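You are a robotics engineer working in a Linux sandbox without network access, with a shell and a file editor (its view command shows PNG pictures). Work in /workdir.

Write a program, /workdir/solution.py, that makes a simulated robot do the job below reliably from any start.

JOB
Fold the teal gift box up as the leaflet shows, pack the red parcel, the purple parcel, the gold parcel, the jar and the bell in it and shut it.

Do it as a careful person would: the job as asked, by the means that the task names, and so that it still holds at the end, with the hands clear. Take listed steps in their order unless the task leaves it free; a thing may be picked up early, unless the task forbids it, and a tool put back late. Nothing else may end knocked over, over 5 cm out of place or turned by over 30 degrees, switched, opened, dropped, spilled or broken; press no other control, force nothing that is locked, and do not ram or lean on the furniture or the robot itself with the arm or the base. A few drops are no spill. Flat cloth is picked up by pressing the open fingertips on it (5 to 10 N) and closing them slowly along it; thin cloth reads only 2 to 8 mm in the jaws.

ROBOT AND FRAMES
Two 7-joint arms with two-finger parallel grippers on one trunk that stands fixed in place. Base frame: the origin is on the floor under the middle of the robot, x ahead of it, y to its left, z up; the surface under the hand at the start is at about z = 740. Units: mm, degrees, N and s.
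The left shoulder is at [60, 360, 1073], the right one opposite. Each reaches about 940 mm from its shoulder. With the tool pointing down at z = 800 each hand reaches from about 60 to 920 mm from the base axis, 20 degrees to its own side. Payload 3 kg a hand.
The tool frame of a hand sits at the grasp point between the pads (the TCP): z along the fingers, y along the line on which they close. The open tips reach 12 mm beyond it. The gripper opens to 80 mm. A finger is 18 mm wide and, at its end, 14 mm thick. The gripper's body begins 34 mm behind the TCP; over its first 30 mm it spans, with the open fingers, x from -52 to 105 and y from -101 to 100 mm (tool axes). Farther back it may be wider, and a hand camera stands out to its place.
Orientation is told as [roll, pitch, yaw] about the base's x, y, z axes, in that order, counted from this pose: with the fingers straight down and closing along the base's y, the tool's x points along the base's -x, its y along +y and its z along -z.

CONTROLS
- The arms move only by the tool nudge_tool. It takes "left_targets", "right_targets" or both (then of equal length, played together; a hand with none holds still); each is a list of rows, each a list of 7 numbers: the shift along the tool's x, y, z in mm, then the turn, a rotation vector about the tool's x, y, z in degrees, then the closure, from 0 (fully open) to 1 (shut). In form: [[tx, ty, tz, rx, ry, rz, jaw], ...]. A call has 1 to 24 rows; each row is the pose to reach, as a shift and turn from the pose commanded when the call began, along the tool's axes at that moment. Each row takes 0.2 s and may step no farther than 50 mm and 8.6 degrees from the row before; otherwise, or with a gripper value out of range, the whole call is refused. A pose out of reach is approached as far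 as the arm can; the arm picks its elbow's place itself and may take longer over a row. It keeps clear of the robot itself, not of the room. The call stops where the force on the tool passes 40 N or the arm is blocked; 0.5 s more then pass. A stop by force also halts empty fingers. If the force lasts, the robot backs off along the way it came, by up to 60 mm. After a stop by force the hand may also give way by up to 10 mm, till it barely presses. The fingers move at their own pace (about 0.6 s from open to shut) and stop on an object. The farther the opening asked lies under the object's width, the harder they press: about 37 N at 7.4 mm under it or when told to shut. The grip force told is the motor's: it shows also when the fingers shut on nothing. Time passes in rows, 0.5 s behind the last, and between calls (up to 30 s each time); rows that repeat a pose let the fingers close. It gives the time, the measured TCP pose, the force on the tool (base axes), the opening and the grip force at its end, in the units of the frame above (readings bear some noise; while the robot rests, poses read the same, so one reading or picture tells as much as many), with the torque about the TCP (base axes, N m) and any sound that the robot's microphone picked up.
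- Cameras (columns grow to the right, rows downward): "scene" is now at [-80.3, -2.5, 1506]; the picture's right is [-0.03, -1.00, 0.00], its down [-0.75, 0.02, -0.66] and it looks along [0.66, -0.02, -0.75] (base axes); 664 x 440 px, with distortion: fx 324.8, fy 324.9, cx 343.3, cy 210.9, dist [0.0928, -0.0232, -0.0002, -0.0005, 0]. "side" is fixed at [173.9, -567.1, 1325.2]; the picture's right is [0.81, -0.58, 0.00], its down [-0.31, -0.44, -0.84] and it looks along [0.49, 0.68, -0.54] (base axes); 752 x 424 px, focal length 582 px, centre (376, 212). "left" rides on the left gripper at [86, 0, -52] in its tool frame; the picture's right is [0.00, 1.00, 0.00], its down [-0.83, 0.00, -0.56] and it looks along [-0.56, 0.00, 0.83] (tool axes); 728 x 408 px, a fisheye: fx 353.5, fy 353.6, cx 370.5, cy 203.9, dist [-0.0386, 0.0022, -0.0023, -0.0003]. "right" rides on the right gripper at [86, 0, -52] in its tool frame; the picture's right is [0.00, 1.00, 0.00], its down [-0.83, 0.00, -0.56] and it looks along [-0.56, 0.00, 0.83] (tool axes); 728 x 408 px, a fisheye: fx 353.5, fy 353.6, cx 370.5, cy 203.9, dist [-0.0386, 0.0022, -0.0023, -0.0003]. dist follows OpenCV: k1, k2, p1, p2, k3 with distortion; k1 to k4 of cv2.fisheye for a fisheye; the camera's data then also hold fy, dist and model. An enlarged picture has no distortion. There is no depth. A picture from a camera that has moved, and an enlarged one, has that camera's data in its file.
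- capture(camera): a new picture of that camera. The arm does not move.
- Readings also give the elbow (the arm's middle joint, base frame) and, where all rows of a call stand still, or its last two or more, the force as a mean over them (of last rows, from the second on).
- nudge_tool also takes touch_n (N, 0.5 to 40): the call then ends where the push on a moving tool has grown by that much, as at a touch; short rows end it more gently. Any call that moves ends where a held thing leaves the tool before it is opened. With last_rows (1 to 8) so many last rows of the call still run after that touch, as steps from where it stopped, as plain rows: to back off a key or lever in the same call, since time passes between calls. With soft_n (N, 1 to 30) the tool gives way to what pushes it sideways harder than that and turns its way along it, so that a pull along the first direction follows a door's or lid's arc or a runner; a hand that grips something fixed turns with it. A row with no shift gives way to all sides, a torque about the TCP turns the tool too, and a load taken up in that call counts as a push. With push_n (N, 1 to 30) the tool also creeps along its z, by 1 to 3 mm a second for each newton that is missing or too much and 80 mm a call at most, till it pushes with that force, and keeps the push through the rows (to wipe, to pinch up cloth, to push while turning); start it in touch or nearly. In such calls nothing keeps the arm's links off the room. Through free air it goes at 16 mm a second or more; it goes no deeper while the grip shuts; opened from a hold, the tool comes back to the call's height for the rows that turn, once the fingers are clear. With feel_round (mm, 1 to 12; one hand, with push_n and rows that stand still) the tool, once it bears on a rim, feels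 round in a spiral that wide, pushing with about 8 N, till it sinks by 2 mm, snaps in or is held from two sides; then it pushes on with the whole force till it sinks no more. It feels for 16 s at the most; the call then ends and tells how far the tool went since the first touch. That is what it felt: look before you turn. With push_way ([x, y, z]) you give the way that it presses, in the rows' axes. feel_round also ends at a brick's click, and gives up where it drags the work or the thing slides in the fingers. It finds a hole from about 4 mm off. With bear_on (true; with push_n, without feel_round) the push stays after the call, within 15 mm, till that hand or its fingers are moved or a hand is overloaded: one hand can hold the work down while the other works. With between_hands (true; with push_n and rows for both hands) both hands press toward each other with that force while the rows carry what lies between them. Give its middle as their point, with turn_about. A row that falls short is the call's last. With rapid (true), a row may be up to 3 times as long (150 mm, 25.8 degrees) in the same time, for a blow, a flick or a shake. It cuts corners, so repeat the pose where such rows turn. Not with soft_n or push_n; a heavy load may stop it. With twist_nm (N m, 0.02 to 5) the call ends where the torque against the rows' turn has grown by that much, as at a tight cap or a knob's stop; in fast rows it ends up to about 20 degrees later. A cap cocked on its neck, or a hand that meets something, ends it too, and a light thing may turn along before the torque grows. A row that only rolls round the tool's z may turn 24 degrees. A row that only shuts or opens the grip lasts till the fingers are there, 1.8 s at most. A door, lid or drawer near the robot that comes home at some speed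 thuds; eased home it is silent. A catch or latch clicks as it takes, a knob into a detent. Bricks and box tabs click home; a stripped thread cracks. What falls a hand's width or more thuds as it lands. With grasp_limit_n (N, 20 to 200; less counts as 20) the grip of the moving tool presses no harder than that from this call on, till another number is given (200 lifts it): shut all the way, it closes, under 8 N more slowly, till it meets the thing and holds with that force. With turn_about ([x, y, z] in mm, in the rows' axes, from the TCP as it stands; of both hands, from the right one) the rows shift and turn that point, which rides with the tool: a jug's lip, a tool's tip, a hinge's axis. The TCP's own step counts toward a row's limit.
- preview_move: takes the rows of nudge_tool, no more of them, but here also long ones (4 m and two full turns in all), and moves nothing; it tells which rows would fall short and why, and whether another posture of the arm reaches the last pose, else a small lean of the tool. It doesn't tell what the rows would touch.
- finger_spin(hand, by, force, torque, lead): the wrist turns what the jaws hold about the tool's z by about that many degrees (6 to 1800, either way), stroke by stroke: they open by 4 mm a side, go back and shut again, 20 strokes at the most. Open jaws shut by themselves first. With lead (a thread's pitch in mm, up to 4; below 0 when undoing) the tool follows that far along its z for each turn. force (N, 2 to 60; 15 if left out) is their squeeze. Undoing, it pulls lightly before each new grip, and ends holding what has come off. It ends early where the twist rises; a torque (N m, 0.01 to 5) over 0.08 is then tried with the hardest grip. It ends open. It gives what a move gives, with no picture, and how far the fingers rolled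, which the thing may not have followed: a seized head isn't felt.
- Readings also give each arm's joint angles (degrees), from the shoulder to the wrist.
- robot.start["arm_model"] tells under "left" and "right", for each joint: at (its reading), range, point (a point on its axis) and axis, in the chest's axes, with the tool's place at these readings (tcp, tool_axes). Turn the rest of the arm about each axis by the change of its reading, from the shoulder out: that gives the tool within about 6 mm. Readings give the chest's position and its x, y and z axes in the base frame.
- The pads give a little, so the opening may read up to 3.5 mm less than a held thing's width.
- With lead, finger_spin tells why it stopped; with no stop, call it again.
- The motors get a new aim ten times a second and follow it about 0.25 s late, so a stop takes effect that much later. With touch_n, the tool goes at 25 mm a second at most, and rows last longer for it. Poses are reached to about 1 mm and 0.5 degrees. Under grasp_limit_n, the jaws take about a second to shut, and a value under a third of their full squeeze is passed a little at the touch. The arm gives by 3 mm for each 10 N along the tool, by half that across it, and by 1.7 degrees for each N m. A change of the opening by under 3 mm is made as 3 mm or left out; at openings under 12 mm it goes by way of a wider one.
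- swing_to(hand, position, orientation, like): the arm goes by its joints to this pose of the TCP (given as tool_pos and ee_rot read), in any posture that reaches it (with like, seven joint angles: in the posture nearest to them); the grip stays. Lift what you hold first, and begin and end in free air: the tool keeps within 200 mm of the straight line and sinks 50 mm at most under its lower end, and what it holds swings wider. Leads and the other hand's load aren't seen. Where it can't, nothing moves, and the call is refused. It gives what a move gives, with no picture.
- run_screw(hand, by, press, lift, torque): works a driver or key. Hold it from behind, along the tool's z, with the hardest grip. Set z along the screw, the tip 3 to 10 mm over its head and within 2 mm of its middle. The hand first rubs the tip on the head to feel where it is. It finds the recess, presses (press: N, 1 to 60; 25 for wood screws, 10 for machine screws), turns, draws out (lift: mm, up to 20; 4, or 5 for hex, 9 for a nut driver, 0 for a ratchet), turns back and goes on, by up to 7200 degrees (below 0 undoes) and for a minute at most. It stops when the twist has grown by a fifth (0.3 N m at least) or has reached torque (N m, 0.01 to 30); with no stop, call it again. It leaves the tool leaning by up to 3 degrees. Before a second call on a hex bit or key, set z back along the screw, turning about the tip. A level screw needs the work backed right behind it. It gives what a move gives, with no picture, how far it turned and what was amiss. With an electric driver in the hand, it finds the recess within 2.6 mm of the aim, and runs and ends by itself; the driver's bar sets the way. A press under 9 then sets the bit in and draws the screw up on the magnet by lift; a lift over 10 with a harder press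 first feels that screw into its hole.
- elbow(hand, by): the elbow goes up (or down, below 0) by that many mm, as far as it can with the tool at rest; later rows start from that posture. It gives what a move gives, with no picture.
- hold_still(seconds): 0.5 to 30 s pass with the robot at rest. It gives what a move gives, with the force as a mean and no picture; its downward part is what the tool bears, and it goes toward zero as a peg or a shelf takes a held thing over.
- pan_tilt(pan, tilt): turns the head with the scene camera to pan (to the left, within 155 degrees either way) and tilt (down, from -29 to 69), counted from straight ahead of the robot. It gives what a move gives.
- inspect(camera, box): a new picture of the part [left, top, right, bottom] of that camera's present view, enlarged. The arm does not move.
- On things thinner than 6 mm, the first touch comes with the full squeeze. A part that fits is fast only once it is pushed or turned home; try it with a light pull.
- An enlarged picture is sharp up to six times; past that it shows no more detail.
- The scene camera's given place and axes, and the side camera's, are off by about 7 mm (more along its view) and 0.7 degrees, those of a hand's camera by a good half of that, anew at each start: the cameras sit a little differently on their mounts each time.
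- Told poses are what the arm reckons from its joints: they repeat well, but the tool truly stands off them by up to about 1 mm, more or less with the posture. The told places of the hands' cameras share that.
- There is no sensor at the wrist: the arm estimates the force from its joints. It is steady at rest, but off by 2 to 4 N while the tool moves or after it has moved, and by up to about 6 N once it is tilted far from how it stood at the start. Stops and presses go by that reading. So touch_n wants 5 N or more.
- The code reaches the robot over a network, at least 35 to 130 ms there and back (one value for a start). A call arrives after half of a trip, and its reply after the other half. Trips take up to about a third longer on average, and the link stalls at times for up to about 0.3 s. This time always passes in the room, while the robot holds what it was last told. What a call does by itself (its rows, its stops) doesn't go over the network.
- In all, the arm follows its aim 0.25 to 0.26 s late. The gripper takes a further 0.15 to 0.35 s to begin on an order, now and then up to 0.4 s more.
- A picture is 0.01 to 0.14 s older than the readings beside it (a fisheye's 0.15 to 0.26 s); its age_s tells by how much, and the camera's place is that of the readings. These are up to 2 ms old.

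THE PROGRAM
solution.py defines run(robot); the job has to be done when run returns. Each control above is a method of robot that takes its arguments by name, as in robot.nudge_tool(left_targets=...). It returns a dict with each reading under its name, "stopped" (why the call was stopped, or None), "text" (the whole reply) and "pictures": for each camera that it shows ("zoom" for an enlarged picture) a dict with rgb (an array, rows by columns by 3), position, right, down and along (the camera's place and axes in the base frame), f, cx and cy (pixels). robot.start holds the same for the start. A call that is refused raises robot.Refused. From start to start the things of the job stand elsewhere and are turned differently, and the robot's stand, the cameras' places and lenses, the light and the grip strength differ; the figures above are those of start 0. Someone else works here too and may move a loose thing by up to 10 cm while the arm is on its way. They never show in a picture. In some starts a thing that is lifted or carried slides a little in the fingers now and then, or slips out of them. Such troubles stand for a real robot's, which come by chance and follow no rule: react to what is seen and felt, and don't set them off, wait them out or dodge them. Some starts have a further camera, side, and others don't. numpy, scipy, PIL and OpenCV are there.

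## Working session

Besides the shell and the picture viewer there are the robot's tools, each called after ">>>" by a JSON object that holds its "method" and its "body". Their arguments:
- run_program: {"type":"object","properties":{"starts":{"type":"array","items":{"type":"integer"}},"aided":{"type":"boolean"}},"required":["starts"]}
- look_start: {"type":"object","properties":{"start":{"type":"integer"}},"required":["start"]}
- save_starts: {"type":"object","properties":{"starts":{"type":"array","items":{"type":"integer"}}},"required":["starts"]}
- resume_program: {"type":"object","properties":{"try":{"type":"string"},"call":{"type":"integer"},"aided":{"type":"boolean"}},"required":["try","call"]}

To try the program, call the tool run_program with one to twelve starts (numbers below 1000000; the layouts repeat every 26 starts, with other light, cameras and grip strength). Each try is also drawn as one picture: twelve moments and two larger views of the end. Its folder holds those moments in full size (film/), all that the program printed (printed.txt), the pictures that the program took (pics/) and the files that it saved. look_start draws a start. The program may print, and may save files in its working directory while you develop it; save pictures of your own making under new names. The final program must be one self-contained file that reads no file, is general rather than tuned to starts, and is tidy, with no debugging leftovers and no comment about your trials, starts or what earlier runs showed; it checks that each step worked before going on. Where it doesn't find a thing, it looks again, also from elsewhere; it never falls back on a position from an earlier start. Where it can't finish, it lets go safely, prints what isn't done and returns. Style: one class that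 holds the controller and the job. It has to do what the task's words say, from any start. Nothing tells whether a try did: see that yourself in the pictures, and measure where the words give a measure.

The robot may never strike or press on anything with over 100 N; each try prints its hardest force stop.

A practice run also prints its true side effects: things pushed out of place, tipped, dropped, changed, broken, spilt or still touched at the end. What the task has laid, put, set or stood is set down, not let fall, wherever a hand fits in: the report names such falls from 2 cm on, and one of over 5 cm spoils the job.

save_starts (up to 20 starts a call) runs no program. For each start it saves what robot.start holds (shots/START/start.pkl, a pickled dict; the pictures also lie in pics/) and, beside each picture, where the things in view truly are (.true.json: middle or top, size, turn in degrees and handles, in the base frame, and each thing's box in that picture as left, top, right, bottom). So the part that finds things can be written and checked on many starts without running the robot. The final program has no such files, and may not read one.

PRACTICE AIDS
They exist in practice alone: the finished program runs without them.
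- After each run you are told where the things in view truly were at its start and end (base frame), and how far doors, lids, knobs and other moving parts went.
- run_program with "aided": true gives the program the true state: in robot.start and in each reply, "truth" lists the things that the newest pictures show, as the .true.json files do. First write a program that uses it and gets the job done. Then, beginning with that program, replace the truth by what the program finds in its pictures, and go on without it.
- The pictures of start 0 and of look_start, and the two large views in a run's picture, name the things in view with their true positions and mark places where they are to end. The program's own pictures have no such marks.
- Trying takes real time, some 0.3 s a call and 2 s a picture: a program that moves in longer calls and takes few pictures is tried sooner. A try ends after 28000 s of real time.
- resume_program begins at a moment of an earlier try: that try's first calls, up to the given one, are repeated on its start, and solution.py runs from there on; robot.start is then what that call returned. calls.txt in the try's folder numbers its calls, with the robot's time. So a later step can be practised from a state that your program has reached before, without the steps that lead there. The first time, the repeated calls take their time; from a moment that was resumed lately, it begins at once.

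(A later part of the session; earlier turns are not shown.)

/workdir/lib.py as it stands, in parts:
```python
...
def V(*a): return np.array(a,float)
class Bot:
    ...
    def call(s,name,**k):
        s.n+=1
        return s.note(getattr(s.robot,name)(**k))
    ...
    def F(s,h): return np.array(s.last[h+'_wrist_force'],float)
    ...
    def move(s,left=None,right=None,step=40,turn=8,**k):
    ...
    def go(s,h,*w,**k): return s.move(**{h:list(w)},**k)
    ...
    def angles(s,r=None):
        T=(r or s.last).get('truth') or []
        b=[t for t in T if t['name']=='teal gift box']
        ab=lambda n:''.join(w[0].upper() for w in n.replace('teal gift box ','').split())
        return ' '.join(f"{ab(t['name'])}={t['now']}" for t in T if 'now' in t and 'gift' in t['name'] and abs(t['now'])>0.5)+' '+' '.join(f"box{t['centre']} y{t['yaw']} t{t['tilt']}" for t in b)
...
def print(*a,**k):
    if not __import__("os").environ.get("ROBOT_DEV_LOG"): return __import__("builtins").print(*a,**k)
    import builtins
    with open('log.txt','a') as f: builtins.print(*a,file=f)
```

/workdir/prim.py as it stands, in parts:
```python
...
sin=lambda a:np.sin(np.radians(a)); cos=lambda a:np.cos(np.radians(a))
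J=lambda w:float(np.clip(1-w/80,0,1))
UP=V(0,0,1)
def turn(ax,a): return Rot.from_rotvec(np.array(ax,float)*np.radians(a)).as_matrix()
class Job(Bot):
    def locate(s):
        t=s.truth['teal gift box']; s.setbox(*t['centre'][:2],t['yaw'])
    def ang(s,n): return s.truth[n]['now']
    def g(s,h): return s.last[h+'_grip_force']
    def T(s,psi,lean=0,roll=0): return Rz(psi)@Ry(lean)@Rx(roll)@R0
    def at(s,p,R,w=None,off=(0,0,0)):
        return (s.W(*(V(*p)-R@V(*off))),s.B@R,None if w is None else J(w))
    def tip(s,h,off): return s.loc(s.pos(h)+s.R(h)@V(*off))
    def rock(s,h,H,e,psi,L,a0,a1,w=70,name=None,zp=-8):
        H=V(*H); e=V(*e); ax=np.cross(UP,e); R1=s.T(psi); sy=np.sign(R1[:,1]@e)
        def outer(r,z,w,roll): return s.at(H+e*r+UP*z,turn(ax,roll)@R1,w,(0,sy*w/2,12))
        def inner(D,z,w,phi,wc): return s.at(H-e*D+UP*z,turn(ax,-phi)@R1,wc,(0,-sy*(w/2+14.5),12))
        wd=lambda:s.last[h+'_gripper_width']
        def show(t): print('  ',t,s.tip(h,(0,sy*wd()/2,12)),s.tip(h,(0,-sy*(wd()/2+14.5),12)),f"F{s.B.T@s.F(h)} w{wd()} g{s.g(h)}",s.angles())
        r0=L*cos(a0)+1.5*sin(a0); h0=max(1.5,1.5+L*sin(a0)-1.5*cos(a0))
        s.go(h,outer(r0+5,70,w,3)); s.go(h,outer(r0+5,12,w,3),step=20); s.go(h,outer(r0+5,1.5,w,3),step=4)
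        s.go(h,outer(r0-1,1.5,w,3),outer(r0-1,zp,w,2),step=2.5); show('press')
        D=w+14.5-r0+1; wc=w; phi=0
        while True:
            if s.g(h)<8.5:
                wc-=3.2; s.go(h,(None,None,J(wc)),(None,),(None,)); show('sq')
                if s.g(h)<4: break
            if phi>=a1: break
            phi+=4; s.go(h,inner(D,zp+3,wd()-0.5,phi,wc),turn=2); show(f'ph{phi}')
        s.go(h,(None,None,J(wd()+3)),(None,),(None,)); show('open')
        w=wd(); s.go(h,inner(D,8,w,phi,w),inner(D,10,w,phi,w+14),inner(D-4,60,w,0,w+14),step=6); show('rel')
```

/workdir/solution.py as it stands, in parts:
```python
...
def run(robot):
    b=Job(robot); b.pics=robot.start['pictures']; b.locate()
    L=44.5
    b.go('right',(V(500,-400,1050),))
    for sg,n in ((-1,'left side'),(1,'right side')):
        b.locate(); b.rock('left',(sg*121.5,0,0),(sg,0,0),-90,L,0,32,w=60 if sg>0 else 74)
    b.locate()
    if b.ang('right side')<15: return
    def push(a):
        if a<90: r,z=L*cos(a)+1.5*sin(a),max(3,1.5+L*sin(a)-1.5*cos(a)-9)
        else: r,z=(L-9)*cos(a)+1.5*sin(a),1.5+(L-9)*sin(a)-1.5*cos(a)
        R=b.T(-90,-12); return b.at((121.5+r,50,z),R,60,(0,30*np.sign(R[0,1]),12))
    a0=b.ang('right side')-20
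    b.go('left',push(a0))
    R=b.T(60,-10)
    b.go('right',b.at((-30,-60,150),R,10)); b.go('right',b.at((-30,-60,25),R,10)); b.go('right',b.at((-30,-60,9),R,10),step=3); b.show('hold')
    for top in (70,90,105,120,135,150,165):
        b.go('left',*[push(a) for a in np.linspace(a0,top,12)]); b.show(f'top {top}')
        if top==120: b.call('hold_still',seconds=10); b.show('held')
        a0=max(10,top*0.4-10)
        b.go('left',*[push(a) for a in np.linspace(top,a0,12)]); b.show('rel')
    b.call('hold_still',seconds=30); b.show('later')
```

>>> {"method": "run_program", "body": {"starts": [0], "aided": true}}

```text
start 0: the program ran to its end; ended at 53 s after 28 calls; force stops 0; side effects: none; picture: runs/019_start0/film.png
truly, at the start (base frame, mm): teal gift box middle [568.0, 123.0, 741.0], turned 4.0 degrees; red parcel middle [501.0, -100.0, 757.0], turned 152.0 degrees; teal gift box inside top [568.0, 125.0, 743.0], turned 4.0 degrees; purple parcel middle [614.0, -102.0, 757.0], turned -93.0 degrees; gold parcel middle [708.0, -207.0, 757.0], turned -125.0 degrees; jar middle [551.0, -200.0, 756.0], turned 7.0 degrees; bell middle [725.0, -69.0, 757.0], turned 180.0 degrees; teal gift box right back ear middle [705.0, 229.0, 741.0], turned to 0.0 degrees (shut 90.0, open 0.0); red saddle middle [598.0, -345.0, 760.0], turned -5.0 degrees; teal gift box back wall middle [561.0, 220.0, 741.0], turned to -0.0 degrees (shut 90.0, open 0.0); teal gift box right lid wing middle [688.0, 323.0, 741.0], turned to 0.0 degrees (shut 90.0, open 0.0); teal gift box lid middle [555.0, 311.0, 741.0], turned to 0.0 degrees (shut 90.0, open 0.0); teal gift box right side middle [712.0, 133.0, 741.0], turned to 0.0 degrees (shut 90.0, open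 0.0); wooden elephant middle [714.0, -452.0, 791.0], turned -86.0 degrees; red wheel with axle middle [598.0, -470.0, 768.0], turned -69.0 degrees; yellow seat middle [503.0, -345.0, 751.0], turned 3.0 degrees
truly, at the end (base frame, mm): teal gift box middle [572.0, 123.0, 742.0], turned 4.0 degrees; red parcel middle [501.0, -100.0, 757.0], turned 152.0 degrees; teal gift box inside top [572.0, 125.0, 743.0], turned 4.0 degrees; purple parcel middle [614.0, -102.0, 757.0], turned -93.0 degrees; gold parcel middle [708.0, -207.0, 757.0], turned -125.0 degrees; jar middle [551.0, -200.0, 756.0], turned 7.0 degrees; bell middle [725.0, -69.0, 757.0], turned 180.0 degrees; teal gift box right side middle [716.0, 134.0, 742.0], turned to 0.0 degrees (shut 90.0, open 0.0); teal gift box right back ear middle [708.0, 230.0, 742.0], turned to 0.2 degrees (shut 90.0, open 0.0); teal gift box right front ear middle [723.0, 35.0, 742.0], turned to 0.1 degrees (shut 90.0, open 0.0); teal gift box front wall middle [579.0, 27.0, 742.0], turned to 0.0 degrees (shut 90.0, open 0.0); teal gift box back wall middle [565.0, 220.0, 742.0], turned to -0.0 degrees (shut 90.0, open 0.0); teal gift box wall top middle [581.0, 1.0, 742.0], turned to -0.0 degrees (shut 90.0, open 0.0); teal gift box right lid wing middle [692.0, 324.0, 742.0], turned to 0.0 degrees (shut 90.0, open 0.0); wish box leaflet middle [924.0, 187.0, 873.0], turned -78.0 degrees; teal gift box inner wall middle [583.0, -24.0, 742.0], turned to -0.0 degrees (shut 90.0, open 0.0)
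truly, parts that move: teal gift box right back ear turns from 90 (shut) to 0 (open) degrees: 0 at the start, 0 to 0.2 on the way, 0.2 at the end; teal gift box back wall turns from 90 (shut) to 0 (open) degrees: -0 at the start, -0 to 0.1 on the way, -0 at the end; teal gift box right lid wing turns from 90 (shut) to 0 (open) degrees: 0 at the start, 0 to 0 on the way, 0 at the end; teal gift box lid turns from 90 (shut) to 0 (open) degrees: 0 at the start, -0.1 to 0 on the way, 0 at the end; teal gift box right side turns from 90 (shut) to 0 (open) degrees: 0 at the start, 0 to 12.6 on the way, 0 at the end; teal gift box left side turns from 90 (shut) to 0 (open) degrees: 0 at the start, 0 to 20.2 on the way, 5.7 at the end; teal gift box left back ear turns from 90 (shut) to 0 (open) degrees: 0 at the start, 0 to 0 on the way, 0 at the end; teal gift box left front ear turns from 90 (shut) to 0 (open) degrees: -0 at the start, -0 to -0 on the way, 0 at the end
```

```bash
cd /workdir; ./p | cut -c1-200
```

```text
/workdir/runs/019_start0
   press [-164.6    0.4    0.8] [-76.2   0.5   3.9] F[-5.9  5.1 23.5] w73.9 g0.0  box[570.0, 123.0, 741.0] y4.0 t0
   sq [-164.6    0.3    0.9] [-76.3   0.5   3.8] F[-6.1  5.1 23.3] w73.9 g10.3  box[570.0, 123.0, 741.0] y4.0 t0
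   ph4 [-163.    -0.4    6.7] [-75.5  -0.1   2.9] F[-3.7  1.7 15.2] w73.1 g8.3 LS=7.5 box[571.0, 123.0, 741.0] y4.0 t0
   sq [-162.1   -0.7    6.7] [-76.   -0.4   2.9] F[-5.3  1.9 17.6] w71.7 g14.8 LS=7.5 box[572.0, 123.0, 741.0] y4.0 t0
   ph8 [-159.5   -1.2   11.6] [-75.9  -1.    2.2] F[-3.8 -1.5 14.1] w69.7 g7.5 LS=13.5 box[573.0, 123.0, 741.0] y4.0 t0
   sq [-159.2   -1.3   11.6] [-76.7  -1.1   2.2] F[-4.8 -0.4 15.4] w68.6 g14.0 LS=13.5 box[574.0, 123.0, 741.0] y4.0 t0
   ph12 [-156.5   -1.4   17. ] [-76.5  -1.3   2. ] F[-4.6  2.9 17.8] w66.9 g8.7 LS=20.2 box[575.0, 123.0, 741.0] y4.0 t0
   ph16 [-151.3   -1.4   22. ] [-75.6  -1.3   2. ] F[-2.8  0.6 15.7] w63.8 g0.0 LS=5.7 box[576.0, 123.0, 741.0] y4.0 t0
   sq [-149.3   -1.3   21.5] [-76.7  -1.3   2.4] F[-0.3 -0.6 12.2] w60.5 g0.0 LS=5.7 box[575.0, 123.0, 741.0] y4.0 t0
   open [-150.7   -1.2   23. ] [-74.9  -1.1   3.6] F[-1.1  0.9  1.7] w63.8 g0.0 LS=5.7 box[577.0, 123.0, 741.0] y4.0 t0
   rel [-165.8   -0.2   59.8] [-73.5  -0.   59.6] F[-0.6  0.9 -1.1] w77.8 g0.1 LS=5.7 box[576.0, 123.0, 742.0] y4.0 t0
   press [165.4   0.3   1.3] [91.1  0.4  4.1] F[-7.5  2.7 19.4] w59.9 g0.5  box[575.0, 123.0, 741.0] y4.0 t0
   sq [165.    0.4   1.5] [92.3  0.4  4.3] F[-5.6  2.4 18.5] w58.2 g5.1  box[575.0, 123.0, 741.0] y4.0 t0
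   ph4 [165.    0.5   7.5] [92.7  0.4  3.1] F[ 2.3  2.4 11.1] w58.0 g4.0 RS=7.7 box[575.0, 123.0, 741.0] y4.0 t0
   sq [164.7   0.4   7.7] [94.   0.2  3.2] F[ 3.1  2.1 10.9] w56.3 g12.0 RS=7.8 box[575.0, 123.0, 741.0] y4.0 t0
   ph8 [162.   -0.1  11.6] [93.5 -0.4  2.5] F[ 5.4 -0.3  9.9] w54.6 g5.3 RS=12.6 box[573.0, 123.0, 741.0] y4.0 t0
   sq [161.9  -0.1  11.4] [94.1 -0.3  2.5] F[ 4.3 -0.9 10.9] w53.8 g11.6 RS=12.5 box[573.0, 123.0, 741.0] y4.0 t0
   ph12 [157.2   0.3  16.1] [94.3 -0.   2.6] F[ 4.6 -1.5 10.1] w49.8 g0.0  box[573.0, 123.0, 741.0] y4.0 t0
   sq [154.6  -0.   15. ] [94.9  0.1  2.6] F[ 0.5 -0.4 10.5] w46.5 g0.0  box[574.0, 123.0, 741.0] y4.0 t0
   open [155.8   0.2  16.3] [92.8  0.4  3.7] F[ 0.3 -1.1  0.9] w49.8 g0.1  box[572.0, 123.0, 741.0] y4.0 t0
   rel [165.2  -0.3  60.6] [86.9 -0.  60.4] F[ 1.  -0.9  1.3] w63.8 g0.1  box[572.0, 123.0, 742.0] y4.0 t0
```

```bash
cd /workdir; python3 - <<'E'
s=open('prim.py').read()
a=s.index("        D=w+14.5-r0+1; wc=w; phi=0")
s=s[:a]+'''        k=s.F(h)[2]/(s.tip(h,(0,sy*w/2,12))[2]-zp); zi=2-P/k; print('  k',k,zi)
        D=w+14.5-r0+1; D0=D; wc=w-3.2; hh=h0-1
        s.go(h,(None,None,J(wc)),(None,),(None,)); show('sq')
        def geo(a,D):
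            E=V(D+L*cos(a),L*sin(a)); r=np.linalg.norm(E)
            return np.sqrt(r*r-hh*hh)-14.5,np.degrees(np.arctan2(E[1],E[0])-np.arcsin(hh/r))
        w0=geo(a0,D)[0]; last=w0; way=[]
        for a in np.arange(a0+2,a1+0.1,2):
            if last-geo(a+3,D)[0]>gain:
                last=geo(a+3,D)[0]; wc-=3.2; D-=3.2-gain-0.2; last=geo(a+3,D)[0]
            ww,phi=geo(a,D)
            way.append(inner((D+D0)/2,zi,ww+w-1-w0,phi,wc))
        for i in range(0,len(way),chunk): s.go(h,*way[i:i+chunk]); show(f'a{a0+2*min(len(way),i+chunk)}')
        D=(D+D0)/2
        s.go(h,(None,None,J(wd()+3)),(None,),(None,)); show('open')
        w=wd(); s.go(h,inner(D,8,w,phi,w),inner(D,10,w,phi,w+14),inner(D-4,60,w,0,w+14),step=6); show('rel')
'''
s=s.replace("name=None,zp=-8)","zp=-8,P=26,gain=1.2,chunk=4)")
open('prim.py','w').write(s)
s=open('solution.py').read()
s=s.replace("L,0,32,w=60 if sg>0 else 74)","L,0,52,w=76)")
open('solution.py','w').write(s)
E
```

```text
(no output)
```

>>> {"method": "run_program", "body": {"starts": [0], "aided": true}}

```text
start 0: the program ran to its end; ended at 49 s after 29 calls; force stops 2, the hardest at 40 N; side effects: none; picture: runs/020_start0/film.png
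truly, at the start (base frame, mm): teal gift box middle [568.0, 123.0, 741.0], turned 4.0 degrees; red parcel middle [501.0, -100.0, 757.0], turned 152.0 degrees; teal gift box inside top [568.0, 125.0, 743.0], turned 4.0 degrees; purple parcel middle [614.0, -102.0, 757.0], turned -93.0 degrees; gold parcel middle [708.0, -207.0, 757.0], turned -125.0 degrees; jar middle [551.0, -200.0, 756.0], turned 7.0 degrees; bell middle [725.0, -69.0, 757.0], turned 180.0 degrees; teal gift box right back ear middle [705.0, 229.0, 741.0], turned to 0.0 degrees (shut 90.0, open 0.0); red saddle middle [598.0, -345.0, 760.0], turned -5.0 degrees; teal gift box back wall middle [561.0, 220.0, 741.0], turned to -0.0 degrees (shut 90.0, open 0.0); teal gift box right lid wing middle [688.0, 323.0, 741.0], turned to 0.0 degrees (shut 90.0, open 0.0); teal gift box lid middle [555.0, 311.0, 741.0], turned to 0.0 degrees (shut 90.0, open 0.0); teal gift box right side middle [712.0, 133.0, 741.0], turned to 0.0 degrees (shut 90.0, open 0.0); wooden elephant middle [714.0, -452.0, 791.0], turned -86.0 degrees; red wheel with axle middle [598.0, -470.0, 768.0], turned -69.0 degrees; yellow seat middle [503.0, -345.0, 751.0], turned 3.0 degrees
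truly, at the end (base frame, mm): teal gift box middle [583.0, 127.0, 741.0], turned 5.0 degrees; red parcel middle [501.0, -100.0, 757.0], turned 152.0 degrees; teal gift box inside top [583.0, 129.0, 743.0], turned 5.0 degrees; purple parcel middle [614.0, -102.0, 757.0], turned -93.0 degrees; gold parcel middle [708.0, -207.0, 757.0], turned -125.0 degrees; jar middle [551.0, -200.0, 756.0], turned 7.0 degrees; bell middle [725.0, -69.0, 757.0], turned 180.0 degrees; teal gift box right side middle [727.0, 140.0, 742.0], turned to 0.3 degrees (shut 90.0, open 0.0); teal gift box right back ear middle [718.0, 236.0, 742.0], turned to 0.6 degrees (shut 90.0, open 0.0); teal gift box right front ear middle [736.0, 41.0, 742.0], turned to 0.2 degrees (shut 90.0, open 0.0); teal gift box front wall middle [592.0, 31.0, 742.0], turned to 0.1 degrees (shut 90.0, open 0.0); teal gift box back wall middle [574.0, 223.0, 741.0], turned to 0.0 degrees (shut 90.0, open 0.0); teal gift box wall top middle [595.0, 5.0, 742.0], turned to -0.0 degrees (shut 90.0, open 0.0); teal gift box right lid wing middle [699.0, 330.0, 742.0], turned to 0.0 degrees (shut 90.0, open 0.0); teal gift box inner wall middle [597.0, -20.0, 742.0], turned to -0.0 degrees (shut 90.0, open 0.0); wish box leaflet middle [924.0, 187.0, 873.0], turned -78.0 degrees
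truly, parts that move: teal gift box right back ear turns from 90 (shut) to 0 (open) degrees: 0 at the start, 0 to 0.6 on the way, 0.6 at the end; teal gift box back wall turns from 90 (shut) to 0 (open) degrees: -0 at the start, -0 to 0.1 on the way, 0 at the end; teal gift box right lid wing turns from 90 (shut) to 0 (open) degrees: 0 at the start, 0 to 0 on the way, 0 at the end; teal gift box lid turns from 90 (shut) to 0 (open) degrees: 0 at the start, -0.1 to 0 on the way, -0.1 at the end; teal gift box right side turns from 90 (shut) to 0 (open) degrees: 0 at the start, 0 to 6.5 on the way, 0.3 at the end; teal gift box left side turns from 90 (shut) to 0 (open) degrees: 0 at the start, 0 to 13.3 on the way, 3.2 at the end; teal gift box left back ear turns from 90 (shut) to 0 (open) degrees: 0 at the start, 0 to 0 on the way, 0 at the end; teal gift box left front ear turns from 90 (shut) to 0 (open) degrees: -0 at the start, -0 to -0 on the way, 0 at the end
```

```bash
cd /workdir; ./p | cut -c1-200
```

```text
/workdir/runs/020_start0
   press [-164.6    0.1    0.8] [-73.9   0.1   3.9] F[-6.   5.5 23.5] w76.2 g1.0  box[570.0, 124.0, 741.0] y4.0 t0
  k 2.6563575487659263 -7.787838994821655
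   sq [-164.6   -0.     0.8] [-73.9  -0.    3.9] F[-6.3  5.4 23.8] w76.2 g9.9  box[570.0, 124.0, 741.0] y4.0 t0
   a8 [-163.3   -0.9    5.5] [-73.2  -0.7   2.9] F[-8.6  2.4 23.3] w75.6 g8.2 LS=6.2 box[571.0, 123.0, 741.0] y4.0 t0
   a16 [-161.6   -1.    11.4] [-73.1  -0.9   2.4] F[-6.3  1.6 20.3] w74.5 g17.9 LS=13.3 box[571.0, 123.0, 741.0] y4.0 t0
  stopped: stopped in row 4 (left hand): the force on the tool passed its limit at 40 N (the readings are from after the stop)
   a24 [-158.6   -2.2   16.1] [-74.2  -2.1   3.2] F[-4.1  1.  10.1] w70.8 g0.2 LS=3.1 box[588.0, 125.0, 741.0] y5.0 t0
   a32 [-149.3   -1.7   21. ] [-75.5  -2.    1.2] F[-0.3 -2.2 22.3] w61.9 g0.2 LS=3.1 box[587.0, 125.0, 741.0] y5.0 t0
   a40 [-143.7   -1.5   25.4] [-75.7  -1.8   1.1] F[-1.2 -3.7 24.2] w57.7 g0.1 LS=3.1 box[586.0, 125.0, 741.0] y5.0 t0
   a48 [-139.4   -1.5   29.8] [-76.3  -1.8   1. ] F[-0.6 -1.8 25.8] w54.9 g0.2 LS=3.1 box[586.0, 125.0, 741.0] y5.0 t0
   a52 [-137.7   -1.5   32.9] [-76.4  -1.8   1. ] F[-0.9 -1.3 25.7] w54.6 g0.1 LS=3.1 box[586.0, 125.0, 741.0] y5.0 t0
   open [-137.7   -1.8   35.8] [-73.5  -2.2   3.5] F[-1.5 -1.9  3.3] w57.4 g0.0 LS=3.2 box[588.0, 125.0, 741.0] y6.0 t0
   rel [-162.     1.    60.1] [-75.8   1.4  59.2] F[ 0.1 -0.3  0.3] w71.7 g0.0 LS=3.2 box[584.0, 128.0, 742.0] y5.0 t0
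   press [168.4   1.2   1.2] [78.6  1.1  4. ] F[-3.2  4.3 22.1] w75.3 g0.0  box[584.0, 128.0, 741.0] y5.0 t0
  k 2.3989581314065447 -8.838038254863504
   sq [167.5   1.2   1.2] [80.   1.   4.1] F[-1.   4.2 21.2] w73.1 g3.2  box[585.0, 128.0, 741.0] y5.0 t0
   a8 [167.2   0.9   6.6] [80.   0.8  3.3] F[ 5.7  3.1 22.5] w72.8 g0.9 RS=6.5 box[585.0, 127.0, 741.0] y5.0 t0
   a16 [163.4   0.6  10.9] [80.1  0.6  2.3] F[ 0.8  4.5 22.6] w69.2 g0.1  box[585.0, 127.0, 741.0] y5.0 t0
   a24 [159.    0.7  15.8] [80.2  0.8  1.8] F[-0.1  3.5 22.8] w65.5 g0.1  box[586.0, 127.0, 741.0] y5.0 t0
   a32 [154.7   0.5  20.9] [81.   0.5  1.6] F[ 0.6  3.4 19.8] w61.6 g0.0  box[586.0, 127.0, 741.0] y5.0 t0
   a40 [152.5   0.5  26.4] [81.5  0.4  1.3] F[ 2.4  2.9 19.9] w60.8 g0.1  box[586.0, 127.0, 741.0] y5.0 t0
  stopped: stopped in row 4 (left hand): the force on the tool passed its limit at 40 N (the readings are from after the stop)
   a48 [148.8  -0.5  28.8] [82.6 -0.1  3.1] F[ 0.3 -1.5  4.1] w56.6 g0.0  box[587.0, 127.0, 741.0] y5.0 t0
   a52 [142.5   0.2  33.6] [84.2 -0.   1.3] F[ 4.6  1.5 20.1] w52.1 g0.1  box[588.0, 127.0, 741.0] y5.0 t0
   open [143.3   0.2  34. ] [84.  -0.1  1.4] F[ 5.3  0.9 20. ] w53.2 g0.2  box[588.0, 127.0, 741.0] y5.0 t0
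   rel [157.4  -0.   59.5] [75.4 -0.2 58.6] F[ 0.3 -1.1  0.5] w67.5 g0.0 RBE=0.6 box[583.0, 127.0, 741.0] y5.0 t0
```

```bash
cd /workdir
cat > solution.py <<'E'
import sys,os
sys.path.insert(0,'/workdir')
os.environ["ROBOT_DEV_LOG"]="1"
from prim import *
def run(robot):
    b=Job(robot); b.pics=robot.start['pictures']; b.locate()
    L=44.5; HH={'left':1,'right':-1}; lean={1:0,-1:15}; vv={1:40,-1:-55}
    def Rof(sg,roll): return turn((0,sg,0),roll)@b.T(-90*sg,-lean[sg])
    def off(sg,w):
        R=Rof(sg,0); return V(9*np.sign(-R[2,0])*(lean[sg]>0),w/2*np.sign(R[0,1]*sg),12)
    def P(sg,r,z,w=80,roll=2.): return b.at((sg*(121.5+r),vv[sg],z),Rof(sg,roll),w,off(sg,w))
    def both(f,**k): return b.move(**{h:f(sg) for h,sg in HH.items()},**k)
    def show(t,w=80):
        print(t,*[f"{b.tip(h,off(sg,w))} F{b.B.T@b.F(h)}" for h,sg in HH.items()],b.tip('left',off(1,-109))[2].round(1),np.array(b.last['left_moment'])*100,b.angles())
    def arc(a,c,sg=1):
        z=1.5+L*sin(a)-1.5*cos(a); phi=np.degrees(np.arcsin((z-3+min(3,a/3))/94.5))
        if a>30: phi=14*(1-(a-30)/45)
        return P(sg,L*cos(a)+1.2*sin(a)-c,z,roll=-phi)
    both(lambda sg:[P(sg,L+4,120)])
    for c,zp in ((5,-1),(7,-1),(3.5,-1)):
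        b.locate()
        both(lambda sg:[P(sg,L+3,15)]); both(lambda sg:[P(sg,L+3,zp)],step=4); show('above')
        both(lambda sg:[P(sg,L-c,zp),P(sg,L-c,zp)],step=1.5); show('squeeze')
        for a0 in range(0,54,6):
            b.go('left',*[arc(a,c) for a in (a0+2,a0+4,a0+6)]); show(f'a{a0+6}')
            if a0>5 and b.ang('right side')<5: break
        b.go('left',P(1,L+6,34),step=5); show('rel')
        if b.ang('right side')>10: break
        b.go('right',P(-1,L+6,0),P(-1,L+6,30),step=5)
    else: return
    b.go('right',P(-1,L+6,0),P(-1,L+6,30),step=5); b.locate()
    def push(a):
        if a<90: r,z=L*cos(a)+1.5*sin(a),max(3,1.5+L*sin(a)-1.5*cos(a)-9)
        else: r,z=(L-9)*cos(a)+1.5*sin(a),1.5+(L-9)*sin(a)-1.5*cos(a)
        R=b.T(-90,-12); return b.at((121.5+r,50,z),R,60,(0,30*np.sign(R[0,1]),12))
    a0=b.ang('right side')-20
    b.go('left',push(a0))
    R=b.T(60,-10)
    b.go('right',b.at((-130,-60,80),R,10),b.at((-30,-60,80),R,10)); b.go('right',b.at((-30,-60,25),R,10)); b.go('right',b.at((-30,-60,9),R,10),step=3); b.show('hold')
    for top in (70,90,105,120,135,150,165):
        b.go('left',*[push(a) for a in np.linspace(a0,top,12)]); b.show(f'top {top}')
        if top==120: b.call('hold_still',seconds=10); b.show('held')
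        a0=max(10,top*0.4-10)
        b.go('left',*[push(a) for a in np.linspace(top,a0,12)]); b.show('rel')
    b.call('hold_still',seconds=30); b.show('later')
E
```

```text
(no output)
```

>>> {"method": "run_program", "body": {"starts": [0], "aided": true}}

```text
start 0: the program ran to its end; ended at 37 s after 23 calls; force stops 0; side effects: none; picture: runs/021_start0/film.png
truly, at the start (base frame, mm): teal gift box middle [568.0, 123.0, 741.0], turned 4.0 degrees; red parcel middle [501.0, -100.0, 757.0], turned 152.0 degrees; teal gift box inside top [568.0, 125.0, 743.0], turned 4.0 degrees; purple parcel middle [614.0, -102.0, 757.0], turned -93.0 degrees; gold parcel middle [708.0, -207.0, 757.0], turned -125.0 degrees; jar middle [551.0, -200.0, 756.0], turned 7.0 degrees; bell middle [725.0, -69.0, 757.0], turned 180.0 degrees; teal gift box right back ear middle [705.0, 229.0, 741.0], turned to 0.0 degrees (shut 90.0, open 0.0); red saddle middle [598.0, -345.0, 760.0], turned -5.0 degrees; teal gift box back wall middle [561.0, 220.0, 741.0], turned to -0.0 degrees (shut 90.0, open 0.0); teal gift box right lid wing middle [688.0, 323.0, 741.0], turned to 0.0 degrees (shut 90.0, open 0.0); teal gift box lid middle [555.0, 311.0, 741.0], turned to 0.0 degrees (shut 90.0, open 0.0); teal gift box right side middle [712.0, 133.0, 741.0], turned to 0.0 degrees (shut 90.0, open 0.0); wooden elephant middle [714.0, -452.0, 791.0], turned -86.0 degrees; red wheel with axle middle [598.0, -470.0, 768.0], turned -69.0 degrees; yellow seat middle [503.0, -345.0, 751.0], turned 3.0 degrees
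truly, at the end (base frame, mm): teal gift box middle [572.0, 126.0, 742.0], turned 5.0 degrees; red parcel middle [501.0, -100.0, 757.0], turned 152.0 degrees; teal gift box inside top [572.0, 128.0, 743.0], turned 5.0 degrees; purple parcel middle [614.0, -102.0, 757.0], turned -93.0 degrees; gold parcel middle [708.0, -207.0, 757.0], turned -125.0 degrees; jar middle [551.0, -200.0, 756.0], turned 7.0 degrees; bell middle [725.0, -69.0, 757.0], turned 180.0 degrees; teal gift box right side middle [715.0, 139.0, 742.0], turned to 2.2 degrees (shut 90.0, open 0.0); teal gift box left front ear middle [437.0, 15.0, 742.0], turned to 0.0 degrees (shut 90.0, open 0.0); teal gift box left side middle [428.0, 113.0, 742.0], turned to 0.0 degrees (shut 90.0, open 0.0); teal gift box right back ear middle [707.0, 235.0, 742.0], turned to 0.1 degrees (shut 90.0, open 0.0); teal gift box right front ear middle [724.0, 41.0, 742.0], turned to 0.0 degrees (shut 90.0, open 0.0); teal gift box front wall middle [581.0, 30.0, 742.0], turned to 0.0 degrees (shut 90.0, open 0.0); teal gift box back wall middle [563.0, 223.0, 742.0], turned to -0.0 degrees (shut 90.0, open 0.0); teal gift box left back ear middle [420.0, 209.0, 742.0], turned to 0.0 degrees (shut 90.0, open 0.0); teal gift box wall top middle [583.0, 4.0, 742.0], turned to -0.0 degrees (shut 90.0, open 0.0)
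truly, parts that move: teal gift box right back ear turns from 90 (shut) to 0 (open) degrees: 0 at the start, 0 to 0.1 on the way, 0.1 at the end; teal gift box back wall turns from 90 (shut) to 0 (open) degrees: -0 at the start, -0 to -0 on the way, -0 at the end; teal gift box right lid wing turns from 90 (shut) to 0 (open) degrees: 0 at the start, 0 to 0 on the way, 0 at the end; teal gift box lid turns from 90 (shut) to 0 (open) degrees: 0 at the start, 0 to 0 on the way, 0 at the end; teal gift box right side turns from 90 (shut) to 0 (open) degrees: 0 at the start, 0 to 14.8 on the way, 2.2 at the end; teal gift box left side turns from 90 (shut) to 0 (open) degrees: 0 at the start, 0 to 0.1 on the way, 0 at the end; teal gift box left front ear turns from 90 (shut) to 0 (open) degrees: -0 at the start, -0 to -0 on the way, 0 at the end; teal gift box right front ear turns from 90 (shut) to 0 (open) degrees: -0 at the start, -0 to -0 on the way, 0 at the end
```

```bash
cd /workdir; ./p | cut -c1-200
```

```text
/workdir/runs/021_start0
above [169.5  40.4   1.4] F[-0.1 -1.2  6. ] [-168.7  -55.3    0.8] F[ 1.1 -0.4  2.7] 4.4 [ 8. 26. 27.]  box[568.0, 123.0, 741.0] y4.0 t0
squeeze [165.3  41.7   1.7] F[8.5 1.  3.4] [-165.8  -54.6    0.8] F[-13.5  -1.4   7.7] 4.1 [11. 20. 45.]  box[568.0, 124.0, 741.0] y4.0 t0
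a6 [164.8  42.    7.4] F[11.1  0.1  0.3] [-165.7  -54.7    0.8] F[-13.7  -1.6   8.2] 3.6 [12. 28. 19.] RS=8.0 box[567.0, 124.0, 741.0] y4.0 t0
a12 [161.6  40.5  12.3] F[4.1 1.9 4. ] [-164.5  -54.9    1. ] F[-9.7 -1.4  6.1] 3.2 [-10.  36.   6.]  box[569.0, 124.0, 741.0] y4.0 t0
rel [171.5  40.4  34.3] F[ 0.3 -1.3 -0.2] [-162.3  -55.     0.8] F[-3.9 -0.5  5.1] 37.3 [-5. 10. 29.]  box[571.0, 125.0, 741.0] y5.0 t0
above [169.2  40.3   1.3] F[-0.3  0.   6. ] [-169.2  -55.     0.7] F[-0.4 -2.   4.3] 4.3 [ 1. 13. 11.]  box[569.0, 124.0, 741.0] y4.0 t0
squeeze [164.7  43.2   2. ] F[12.2  3.2 -0.2] [-165.   -54.8    0.7] F[-17.2  -3.3   8.2] 4.3 [ -2. -16.  27.] RS=0.8 box[568.0, 126.0, 741.0] y5.0 t0
a6 [164.4  43.    7.9] F[12.8  2.   2.6] [-164.9  -54.8    0.7] F[-17.1  -3.3   8.4] 3.7 [18. 17. 34.] RS=8.4 box[568.0, 126.0, 741.0] y5.0 t0
a12 [163.5  43.   13. ] F[12.7  3.   4.1] [-164.9  -54.8    0.6] F[-16.9  -3.3   8.4] 3.3 [ 4. 39. 25.] RS=14.8 box[568.0, 126.0, 741.0] y5.0 t0
a18 [158.9  40.3  16.9] F[ 3.8 -0.4  4.1] [-163.   -55.     0.9] F[-11.8  -2.8   4.9] 3.3 [13. 22.  9.] RS=1.0 box[571.0, 126.0, 741.0] y5.0 t0
rel [171.7  40.7  34.2] F[-0.9 -0.3  1.5] [-159.5  -55.     0.9] F[-1.  -0.9  2.7] 37.7 [  6.   3. -10.] RS=1.0 box[574.0, 126.0, 741.0] y5.0 t0
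above [169.3  40.1   1.3] F[-0.7 -0.4  5.8] [-169.1  -54.2    0.7] F[ 0.4 -0.2  4.8] 4.3 [-4.  2.  7.] RS=1.0 box[571.0, 126.0, 741.0] y5.0 t0
squeeze [165.5  40.9   1.7] F[6.9 0.5 2.5] [-165.9  -54.4    0.8] F[-7.8 -0.5  5.9] 4.5 [-4.  5. 15.] RS=1.3 box[571.0, 126.0, 741.0] y5.0 t0
a6 [165.   41.6   7.2] F[8.  1.3 1.7] [-165.9  -54.4    0.8] F[-7.9 -0.6  5.9] 3.6 [13. 21.  3.] RS=8.4 box[570.0, 126.0, 741.0] y5.0 t0
a12 [163.   40.3  12. ] F[2.3 2.2 6.7] [-165.9  -54.4    0.8] F[-7.5 -0.5  5.9] 3.1 [  1.  39. -10.] RS=2.2 box[570.0, 126.0, 741.0] y5.0 t0
rel [171.5  39.8  33.8] F[1.3 1.2 0.2] [-164.3  -54.3    1. ] F[-5.   1.6  4.1] 37.3 [-21.  32.  15.] RS=2.2 box[572.0, 127.0, 741.0] y5.0 t0
```

```bash
cd /workdir; cat > solution.py <<'E'
import sys,os
sys.path.insert(0,'/workdir')
os.environ["ROBOT_DEV_LOG"]="1"
from prim import *
def run(robot):
    b=Job(robot); b.pics=robot.start['pictures']; b.locate()
    R=b.T(90)
    b.go('right',b.at((0,-110,100),R,80)); b.go('right',b.at((0,-110,25),R,80))
    b.go('left',b.at((0,200,100),b.T(-90),80))
    def trial(name,R,off,p,d,z0):
        p=V(*p); d=V(*d)
        b.go('left',b.at(p+UP*30,R,80,off)); b.go('left',b.at(p+UP*(z0+2),R,80,off),step=6); F0=b.B.T@b.F('left')
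        b.go('left',b.at(p+UP*(z0-4),R,80,off),step=2); print(name,'press',b.tip('left',off),b.B.T@b.F('left')-F0)
        for k in (4,8,12,16):
            b.go('left',b.at(p+UP*(z0-4)+d*k,R,80,off),step=1); print('  ',k,b.tip('left',off),b.B.T@b.F('left')-F0,b.angles())
        b.go('left',b.at(p+UP*30+d*12,R,80,off),step=6)
    def low(R): return np.sign(-R[2,1])
    Rt=turn((0,1,0),6)@b.T(-90); sy=low(Rt)
    trial('free card flat',b.T(-90),(0,0,12),(0,120,0),(0,1,0),4)
    b.locate(); b.go('right',b.at((0,-110,6),R,80),step=3); b.show('hold')
    trial('flat',b.T(-90),(0,0,12),(0,150,0),(0,-1,0),4)
    trial('grey',Rt,(0,sy*54.5,12),(30,150,0),(0,-1,0),4)
    trial('lean',b.T(-90,10),(-9,0,12),(0,150,0),(0,-1,0),4)
    trial('table',b.T(-90),(0,0,12),(0,330,0),(0,-1,0),1)
E
```

```text
(no output)
```

>>> {"method": "run_program", "body": {"starts": [0], "aided": true}}

```text
start 0: the program ran to its end; ended at 66 s after 44 calls; force stops 1, the hardest at 40 N; side effects: wish box front is still touched; wish box roll is still touched; picture: runs/022_start0/film.png
truly, at the start (base frame, mm): teal gift box middle [568.0, 123.0, 741.0], turned 4.0 degrees; red parcel middle [501.0, -100.0, 757.0], turned 152.0 degrees; teal gift box inside top [568.0, 125.0, 743.0], turned 4.0 degrees; purple parcel middle [614.0, -102.0, 757.0], turned -93.0 degrees; gold parcel middle [708.0, -207.0, 757.0], turned -125.0 degrees; jar middle [551.0, -200.0, 756.0], turned 7.0 degrees; bell middle [725.0, -69.0, 757.0], turned 180.0 degrees; teal gift box right back ear middle [705.0, 229.0, 741.0], turned to 0.0 degrees (shut 90.0, open 0.0); red saddle middle [598.0, -345.0, 760.0], turned -5.0 degrees; teal gift box back wall middle [561.0, 220.0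, 741.0], turned to -0.0 degrees (shut 90.0, open 0.0); teal gift box right lid wing middle [688.0, 323.0, 741.0], turned to 0.0 degrees (shut 90.0, open 0.0); teal gift box lid middle [555.0, 311.0, 741.0], turned to 0.0 degrees (shut 90.0, open 0.0); teal gift box right side middle [712.0, 133.0, 741.0], turned to 0.0 degrees (shut 90.0, open 0.0); wooden elephant middle [714.0, -452.0, 791.0], turned -86.0 degrees; red wheel with axle middle [598.0, -470.0, 768.0], turned -69.0 degrees; yellow seat middle [503.0, -345.0, 751.0], turned 3.0 degrees
truly, at the end (base frame, mm): teal gift box middle [570.0, 143.0, 742.0], turned 4.0 degrees; red parcel middle [501.0, -100.0, 757.0], turned 152.0 degrees; teal gift box inside top [570.0, 145.0, 743.0], turned 4.0 degrees; purple parcel middle [614.0, -102.0, 757.0], turned -93.0 degrees; gold parcel middle [708.0, -207.0, 757.0], turned -125.0 degrees; jar middle [551.0, -200.0, 756.0], turned 7.0 degrees; bell middle [725.0, -69.0, 757.0], turned 180.0 degrees; teal gift box wall top middle [579.0, 21.0, 742.0], turned to 0.3 degrees (shut 90.0, open 0.0); teal gift box front wall middle [577.0, 47.0, 742.0], turned to -0.0 degrees (shut 90.0, open 0.0); teal gift box inner wall middle [581.0, -4.0, 742.0], turned to 0.0 degrees (shut 90.0, open 0.0); teal gift box lid flap middle [550.0, 418.0, 742.0], turned to 0.0 degrees (shut 90.0, open 0.0); teal gift box lid middle [556.0, 331.0, 741.0], turned to 0.0 degrees (shut 90.0, open 0.0); teal gift box left front ear middle [434.0, 33.0, 742.0], turned to 0.0 degrees (shut 90.0, open 0.0); teal gift box right front ear middle [721.0, 55.0, 742.0], turned to 0.0 degrees (shut 90.0, open 0.0); teal gift box left lid wing middle [422.0, 324.0, 742.0], turned to 0.2 degrees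 (shut 90.0, open 0.0); teal gift box right lid wing middle [690.0, 344.0, 742.0], turned to 0.1 degrees (shut 90.0, open 0.0)
truly, parts that move: teal gift box right back ear turns from 90 (shut) to 0 (open) degrees: 0 at the start, 0 to 0 on the way, 0 at the end; teal gift box back wall turns from 90 (shut) to 0 (open) degrees: -0 at the start, -0 to -0 on the way, -0 at the end; teal gift box right lid wing turns from 90 (shut) to 0 (open) degrees: 0 at the start, 0 to 0.1 on the way, 0.1 at the end; teal gift box lid turns from 90 (shut) to 0 (open) degrees: 0 at the start, 0 to 0.1 on the way, 0 at the end; teal gift box right side turns from 90 (shut) to 0 (open) degrees: 0 at the start, 0 to 0 on the way, 0 at the end; teal gift box front wall turns from 90 (shut) to 0 (open) degrees: -0 at the start, -0.1 to -0 on the way, -0 at the end; teal gift box wall top turns from 90 (shut) to 0 (open) degrees: -0 at the start, -0 to 0.3 on the way, 0.3 at the end; teal gift box inner wall turns from 90 (shut) to 0 (open) degrees: -0 at the start, -0 to -0 on the way, 0 at the end
```

```bash
cd /workdir; ./p | cut -c1-200
```

```text
/workdir/runs/022_start0
free card flat press [  0.3 119.9   3.7] [-2.9  1.8  8.7]
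   4 [  1.2 121.5   3.6] [-1.1 -2.9  8.1]  box[568.0, 125.0, 742.0] y4.0 t0
   8 [  1.6 125.8   3.8] [-0.7 -3.6  8.3]  box[568.0, 129.0, 742.0] y4.0 t0
   12 [  1.3 130.1   3.5] [-0.  -3.4  7. ]  box[568.0, 133.0, 741.0] y4.0 t0
   16 [  1.1 134.6   3.5] [-0.4 -3.4  7.1]  box[568.0, 137.0, 742.0] y4.0 t0
#12 hold: l [ -1.  118.3  42.3] F[0.3 0.3 0.5] w80.1 | r [   2.6 -111.1   15.7] F[-4.  -7.  20.3] w80.1 ||  box[570.0, 142.0, 742.0] y4.0 t0
flat press [  0.2 150.2   3.7] [-0.7  1.8  5.8]
   4 [  1.1 148.4   3.5] [-0.3  9.   9.3]  box[570.0, 142.0, 741.0] y4.0 t0
   8 [  1.1 144.9   3.7] [2.1 9.4 9.4]  box[570.0, 142.0, 742.0] y4.0 t0
   12 [  0.9 140.9   3.8] [ 3.2 11.  11.4]  box[570.0, 142.0, 742.0] y4.0 t0
   16 [  1.1 137.4   3.8] [ 2.   8.7 10.5]  box[570.0, 142.0, 742.0] y4.0 t0
grey press [ 30.  150.3   3. ] [-1.8  1.5  4.5]
   4 [ 30.5 149.7   3.1] [-2.   6.1  5.2]  box[570.0, 143.0, 742.0] y4.0 t0
   8 [ 31.3 145.9   3. ] [-1.1  6.5  4.8]  box[570.0, 143.0, 742.0] y4.0 t0
   12 [ 31.  141.4   2.9] [-0.2  5.8  5.9]  box[570.0, 143.0, 742.0] y4.0 t0
   16 [ 31.  136.9   2.9] [-0.3  4.8  5.8]  box[570.0, 143.0, 742.0] y4.0 t0
lean press [ -0.2 149.6   3.3] [-2.9 -0.2  8.9]
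   4 [  0.4 148.7   3.6] [-3.2  6.4  7.6]  box[570.0, 143.0, 741.0] y4.0 t0
   8 [  0.7 144.9   3.6] [-1.7  7.9  8.8]  box[570.0, 143.0, 742.0] y4.0 t0
   12 [  0.5 141.8   3.5] [-2.8  9.8  9. ]  box[570.0, 143.0, 741.0] y4.0 t0
   16 [  0.7 137.4   3.5] [-1.8  8.9  8.6]  box[570.0, 143.0, 741.0] y4.0 t0
table press [  0.2 330.7   0.7] [-1.1  0.1  8.6]
   4 [  0.1 329.2   0.9] [1.6 2.2 1.2]  box[570.0, 143.0, 742.0] y4.0 t0
   8 [  0.9 325.8   0.7] [2.3 7.1 5.4]  box[570.0, 143.0, 742.0] y4.0 t0
  stopped: stopped in row 4 (left hand): the force on the tool passed its limit at 40 N (the readings are from after the stop)
   12 [  1.4 323.9   0.8] [ 0.9 -0.4 -0.3]  box[570.0, 143.0, 742.0] y4.0 t0
   16 [  1.  316.5   0.8] [-0.3  5.7  9.7]  box[570.0, 143.0, 742.0] y4.0 t0
```

```bash
cd /workdir
python3 - <<'E'
s=open('prim.py').read()
a=s.index("    def rock(")
s=s[:a]+'''    def rock(s,h,H,e,psi,L,a0,phi1,D=9,P=25):
        H=V(*H); e=V(*e); ax=np.cross(UP,e); R1=s.T(psi); sy=np.sign(R1[:,1]@e)
        def inner(D,z,w,phi,wc): return s.at(H-e*D+UP*z,turn(ax,-phi)@R1,wc,(0,-sy*(w/2+9),12))
        wd=lambda:s.last[h+'_gripper_width']
        def show(t): print('  ',t,s.tip(h,(0,sy*wd()/2,12)),s.tip(h,(0,-sy*(wd()/2+9),12)),f"{np.degrees(np.arcsin(sy*s.R(h)[2,1])):.1f} F{s.B.T@s.F(h)} w{wd()} g{s.g(h)}",s.angles())
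        r0=L*cos(a0)+1.5*sin(a0); w=r0+3+D-9; t0=-2 if a0<4 else 0
        s.go(h,inner(D,60,w,t0,w)); s.go(h,inner(D,14,w,t0,w),step=20); s.go(h,inner(D,-2,w,t0,w),step=3); show('touch')
        zt=s.tip(h,(0,-sy*(w/2+9),12))[2]; k=np.clip(s.F(h)[2]/(zt+2),1.5,3); zi=zt-P/k
        s.go(h,inner(D,zi,w,t0,w),step=3); show(f'press k{k:.1f}')
        wc=w; phi=t0; ww=w
        while True:
            for i in range(3):
                if s.g(h)>(9 if phi==t0 else 7.5): break
                wc-=3.2; s.go(h,(None,None,J(wc))); show('sq')
                if phi>t0 and s.g(h)<4: phi1=0; break
            if phi>=phi1: break
            phi=min(phi1,phi+6); s.go(h,inner(D,zi,wd()+2,phi,wc),turn=2); show(f'ph{phi}')
        s.go(h,(None,None,J(wd()+4))); show('open')
        w=wd(); s.go(h,inner(D,8,w,phi,w),inner(D+5,10,w,phi,w+14),inner(D+5,60,w,0,w+14),step=6); show('rel')
'''
open('prim.py','w').write(s)
s=open('runs/020_start0/solution.py').read()
a=s.index("    for sg,n in"); e=s.index("    b.locate()\n    if b.ang")
s=s[:a]+'''    for sg,n in ((-1,'left side'),(1,'right side')):
        a0=0
        for i in range(1 if sg<0 else 2):
            b.locate(); b.rock('left',(sg*121.5,0,0),(sg,0,0),-90,L,a0,28,D=9 if sg>0 else 40); a0=b.ang(n)
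'''+s[e:]
open('solution.py','w').write(s)
E
```

```text
(no output)
```

>>> {"method": "run_program", "body": {"starts": [0], "aided": true}}

```text
start 0: the program ran to its end; ended at 157 s after 60 calls; force stops 1, the hardest at 40 N; side effects: wish box is still touched; wish box front is still touched; picture: runs/023_start0/film.png
truly, at the start (base frame, mm): teal gift box middle [568.0, 123.0, 741.0], turned 4.0 degrees; red parcel middle [501.0, -100.0, 757.0], turned 152.0 degrees; teal gift box inside top [568.0, 125.0, 743.0], turned 4.0 degrees; purple parcel middle [614.0, -102.0, 757.0], turned -93.0 degrees; gold parcel middle [708.0, -207.0, 757.0], turned -125.0 degrees; jar middle [551.0, -200.0, 756.0], turned 7.0 degrees; bell middle [725.0, -69.0, 757.0], turned 180.0 degrees; teal gift box right back ear middle [705.0, 229.0, 741.0], turned to 0.0 degrees (shut 90.0, open 0.0); red saddle middle [598.0, -345.0, 760.0], turned -5.0 degrees; teal gift box back wall middle [561.0, 220.0, 741.0], turned to -0.0 degrees (shut 90.0, open 0.0); teal gift box right lid wing middle [688.0, 323.0, 741.0], turned to 0.0 degrees (shut 90.0, open 0.0); teal gift box lid middle [555.0, 311.0, 741.0], turned to 0.0 degrees (shut 90.0, open 0.0); teal gift box right side middle [712.0, 133.0, 741.0], turned to 0.0 degrees (shut 90.0, open 0.0); wooden elephant middle [714.0, -452.0, 791.0], turned -86.0 degrees; red wheel with axle middle [598.0, -470.0, 768.0], turned -69.0 degrees; yellow seat middle [503.0, -345.0, 751.0], turned 3.0 degrees
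truly, at the end (base frame, mm): teal gift box middle [565.0, 127.0, 741.0], turned 4.0 degrees; red parcel middle [501.0, -100.0, 757.0], turned 152.0 degrees; teal gift box inside top [565.0, 129.0, 743.0], turned 4.0 degrees; purple parcel middle [614.0, -102.0, 757.0], turned -93.0 degrees; gold parcel middle [708.0, -207.0, 757.0], turned -125.0 degrees; jar middle [551.0, -200.0, 756.0], turned 7.0 degrees; bell middle [725.0, -69.0, 757.0], turned 180.0 degrees; teal gift box front wall middle [573.0, 30.0, 742.0], turned to 0.3 degrees (shut 90.0, open 0.0); teal gift box right side middle [691.0, 136.0, 764.0], turned to 79.8 degrees (shut 90.0, open 0.0); teal gift box right back ear middle [687.0, 232.0, 763.0], turned to -7.9 degrees (shut 90.0, open 0.0); teal gift box wall top middle [575.0, 5.0, 742.0], turned to -0.0 degrees (shut 90.0, open 0.0); teal gift box inner wall middle [576.0, -21.0, 742.0], turned to -0.0 degrees (shut 90.0, open 0.0); teal gift box left front ear middle [429.0, 17.0, 742.0], turned to 0.2 degrees (shut 90.0, open 0.0); teal gift box left side middle [422.0, 116.0, 742.0], turned to 0.9 degrees (shut 90.0, open 0.0); teal gift box back wall middle [558.0, 223.0, 742.0], turned to -0.0 degrees (shut 90.0, open 0.0); teal gift box right front ear middle [702.0, 38.0, 763.0], turned to -7.8 degrees (shut 90.0, open 0.0)
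truly, parts that move: teal gift box right back ear turns from 90 (shut) to 0 (open) degrees: 0 at the start, -15.8 to 0.1 on the way, -7.9 at the end; teal gift box back wall turns from 90 (shut) to 0 (open) degrees: -0 at the start, -0 to 0.2 on the way, -0 at the end; teal gift box right lid wing turns from 90 (shut) to 0 (open) degrees: 0 at the start, 0 to 0.1 on the way, 0.1 at the end; teal gift box lid turns from 90 (shut) to 0 (open) degrees: 0 at the start, -0.1 to 0 on the way, -0 at the end; teal gift box right side turns from 90 (shut) to 0 (open) degrees: 0 at the start, 0 to 143.1 on the way, 79.8 at the end; teal gift box left side turns from 90 (shut) to 0 (open) degrees: 0 at the start, 0 to 1.1 on the way, 0.9 at the end; teal gift box left back ear turns from 90 (shut) to 0 (open) degrees: 0 at the start, 0 to 0.1 on the way, 0.1 at the end; teal gift box left front ear turns from 90 (shut) to 0 (open) degrees: -0 at the start, -0 to 0.2 on the way, 0.2 at the end
```

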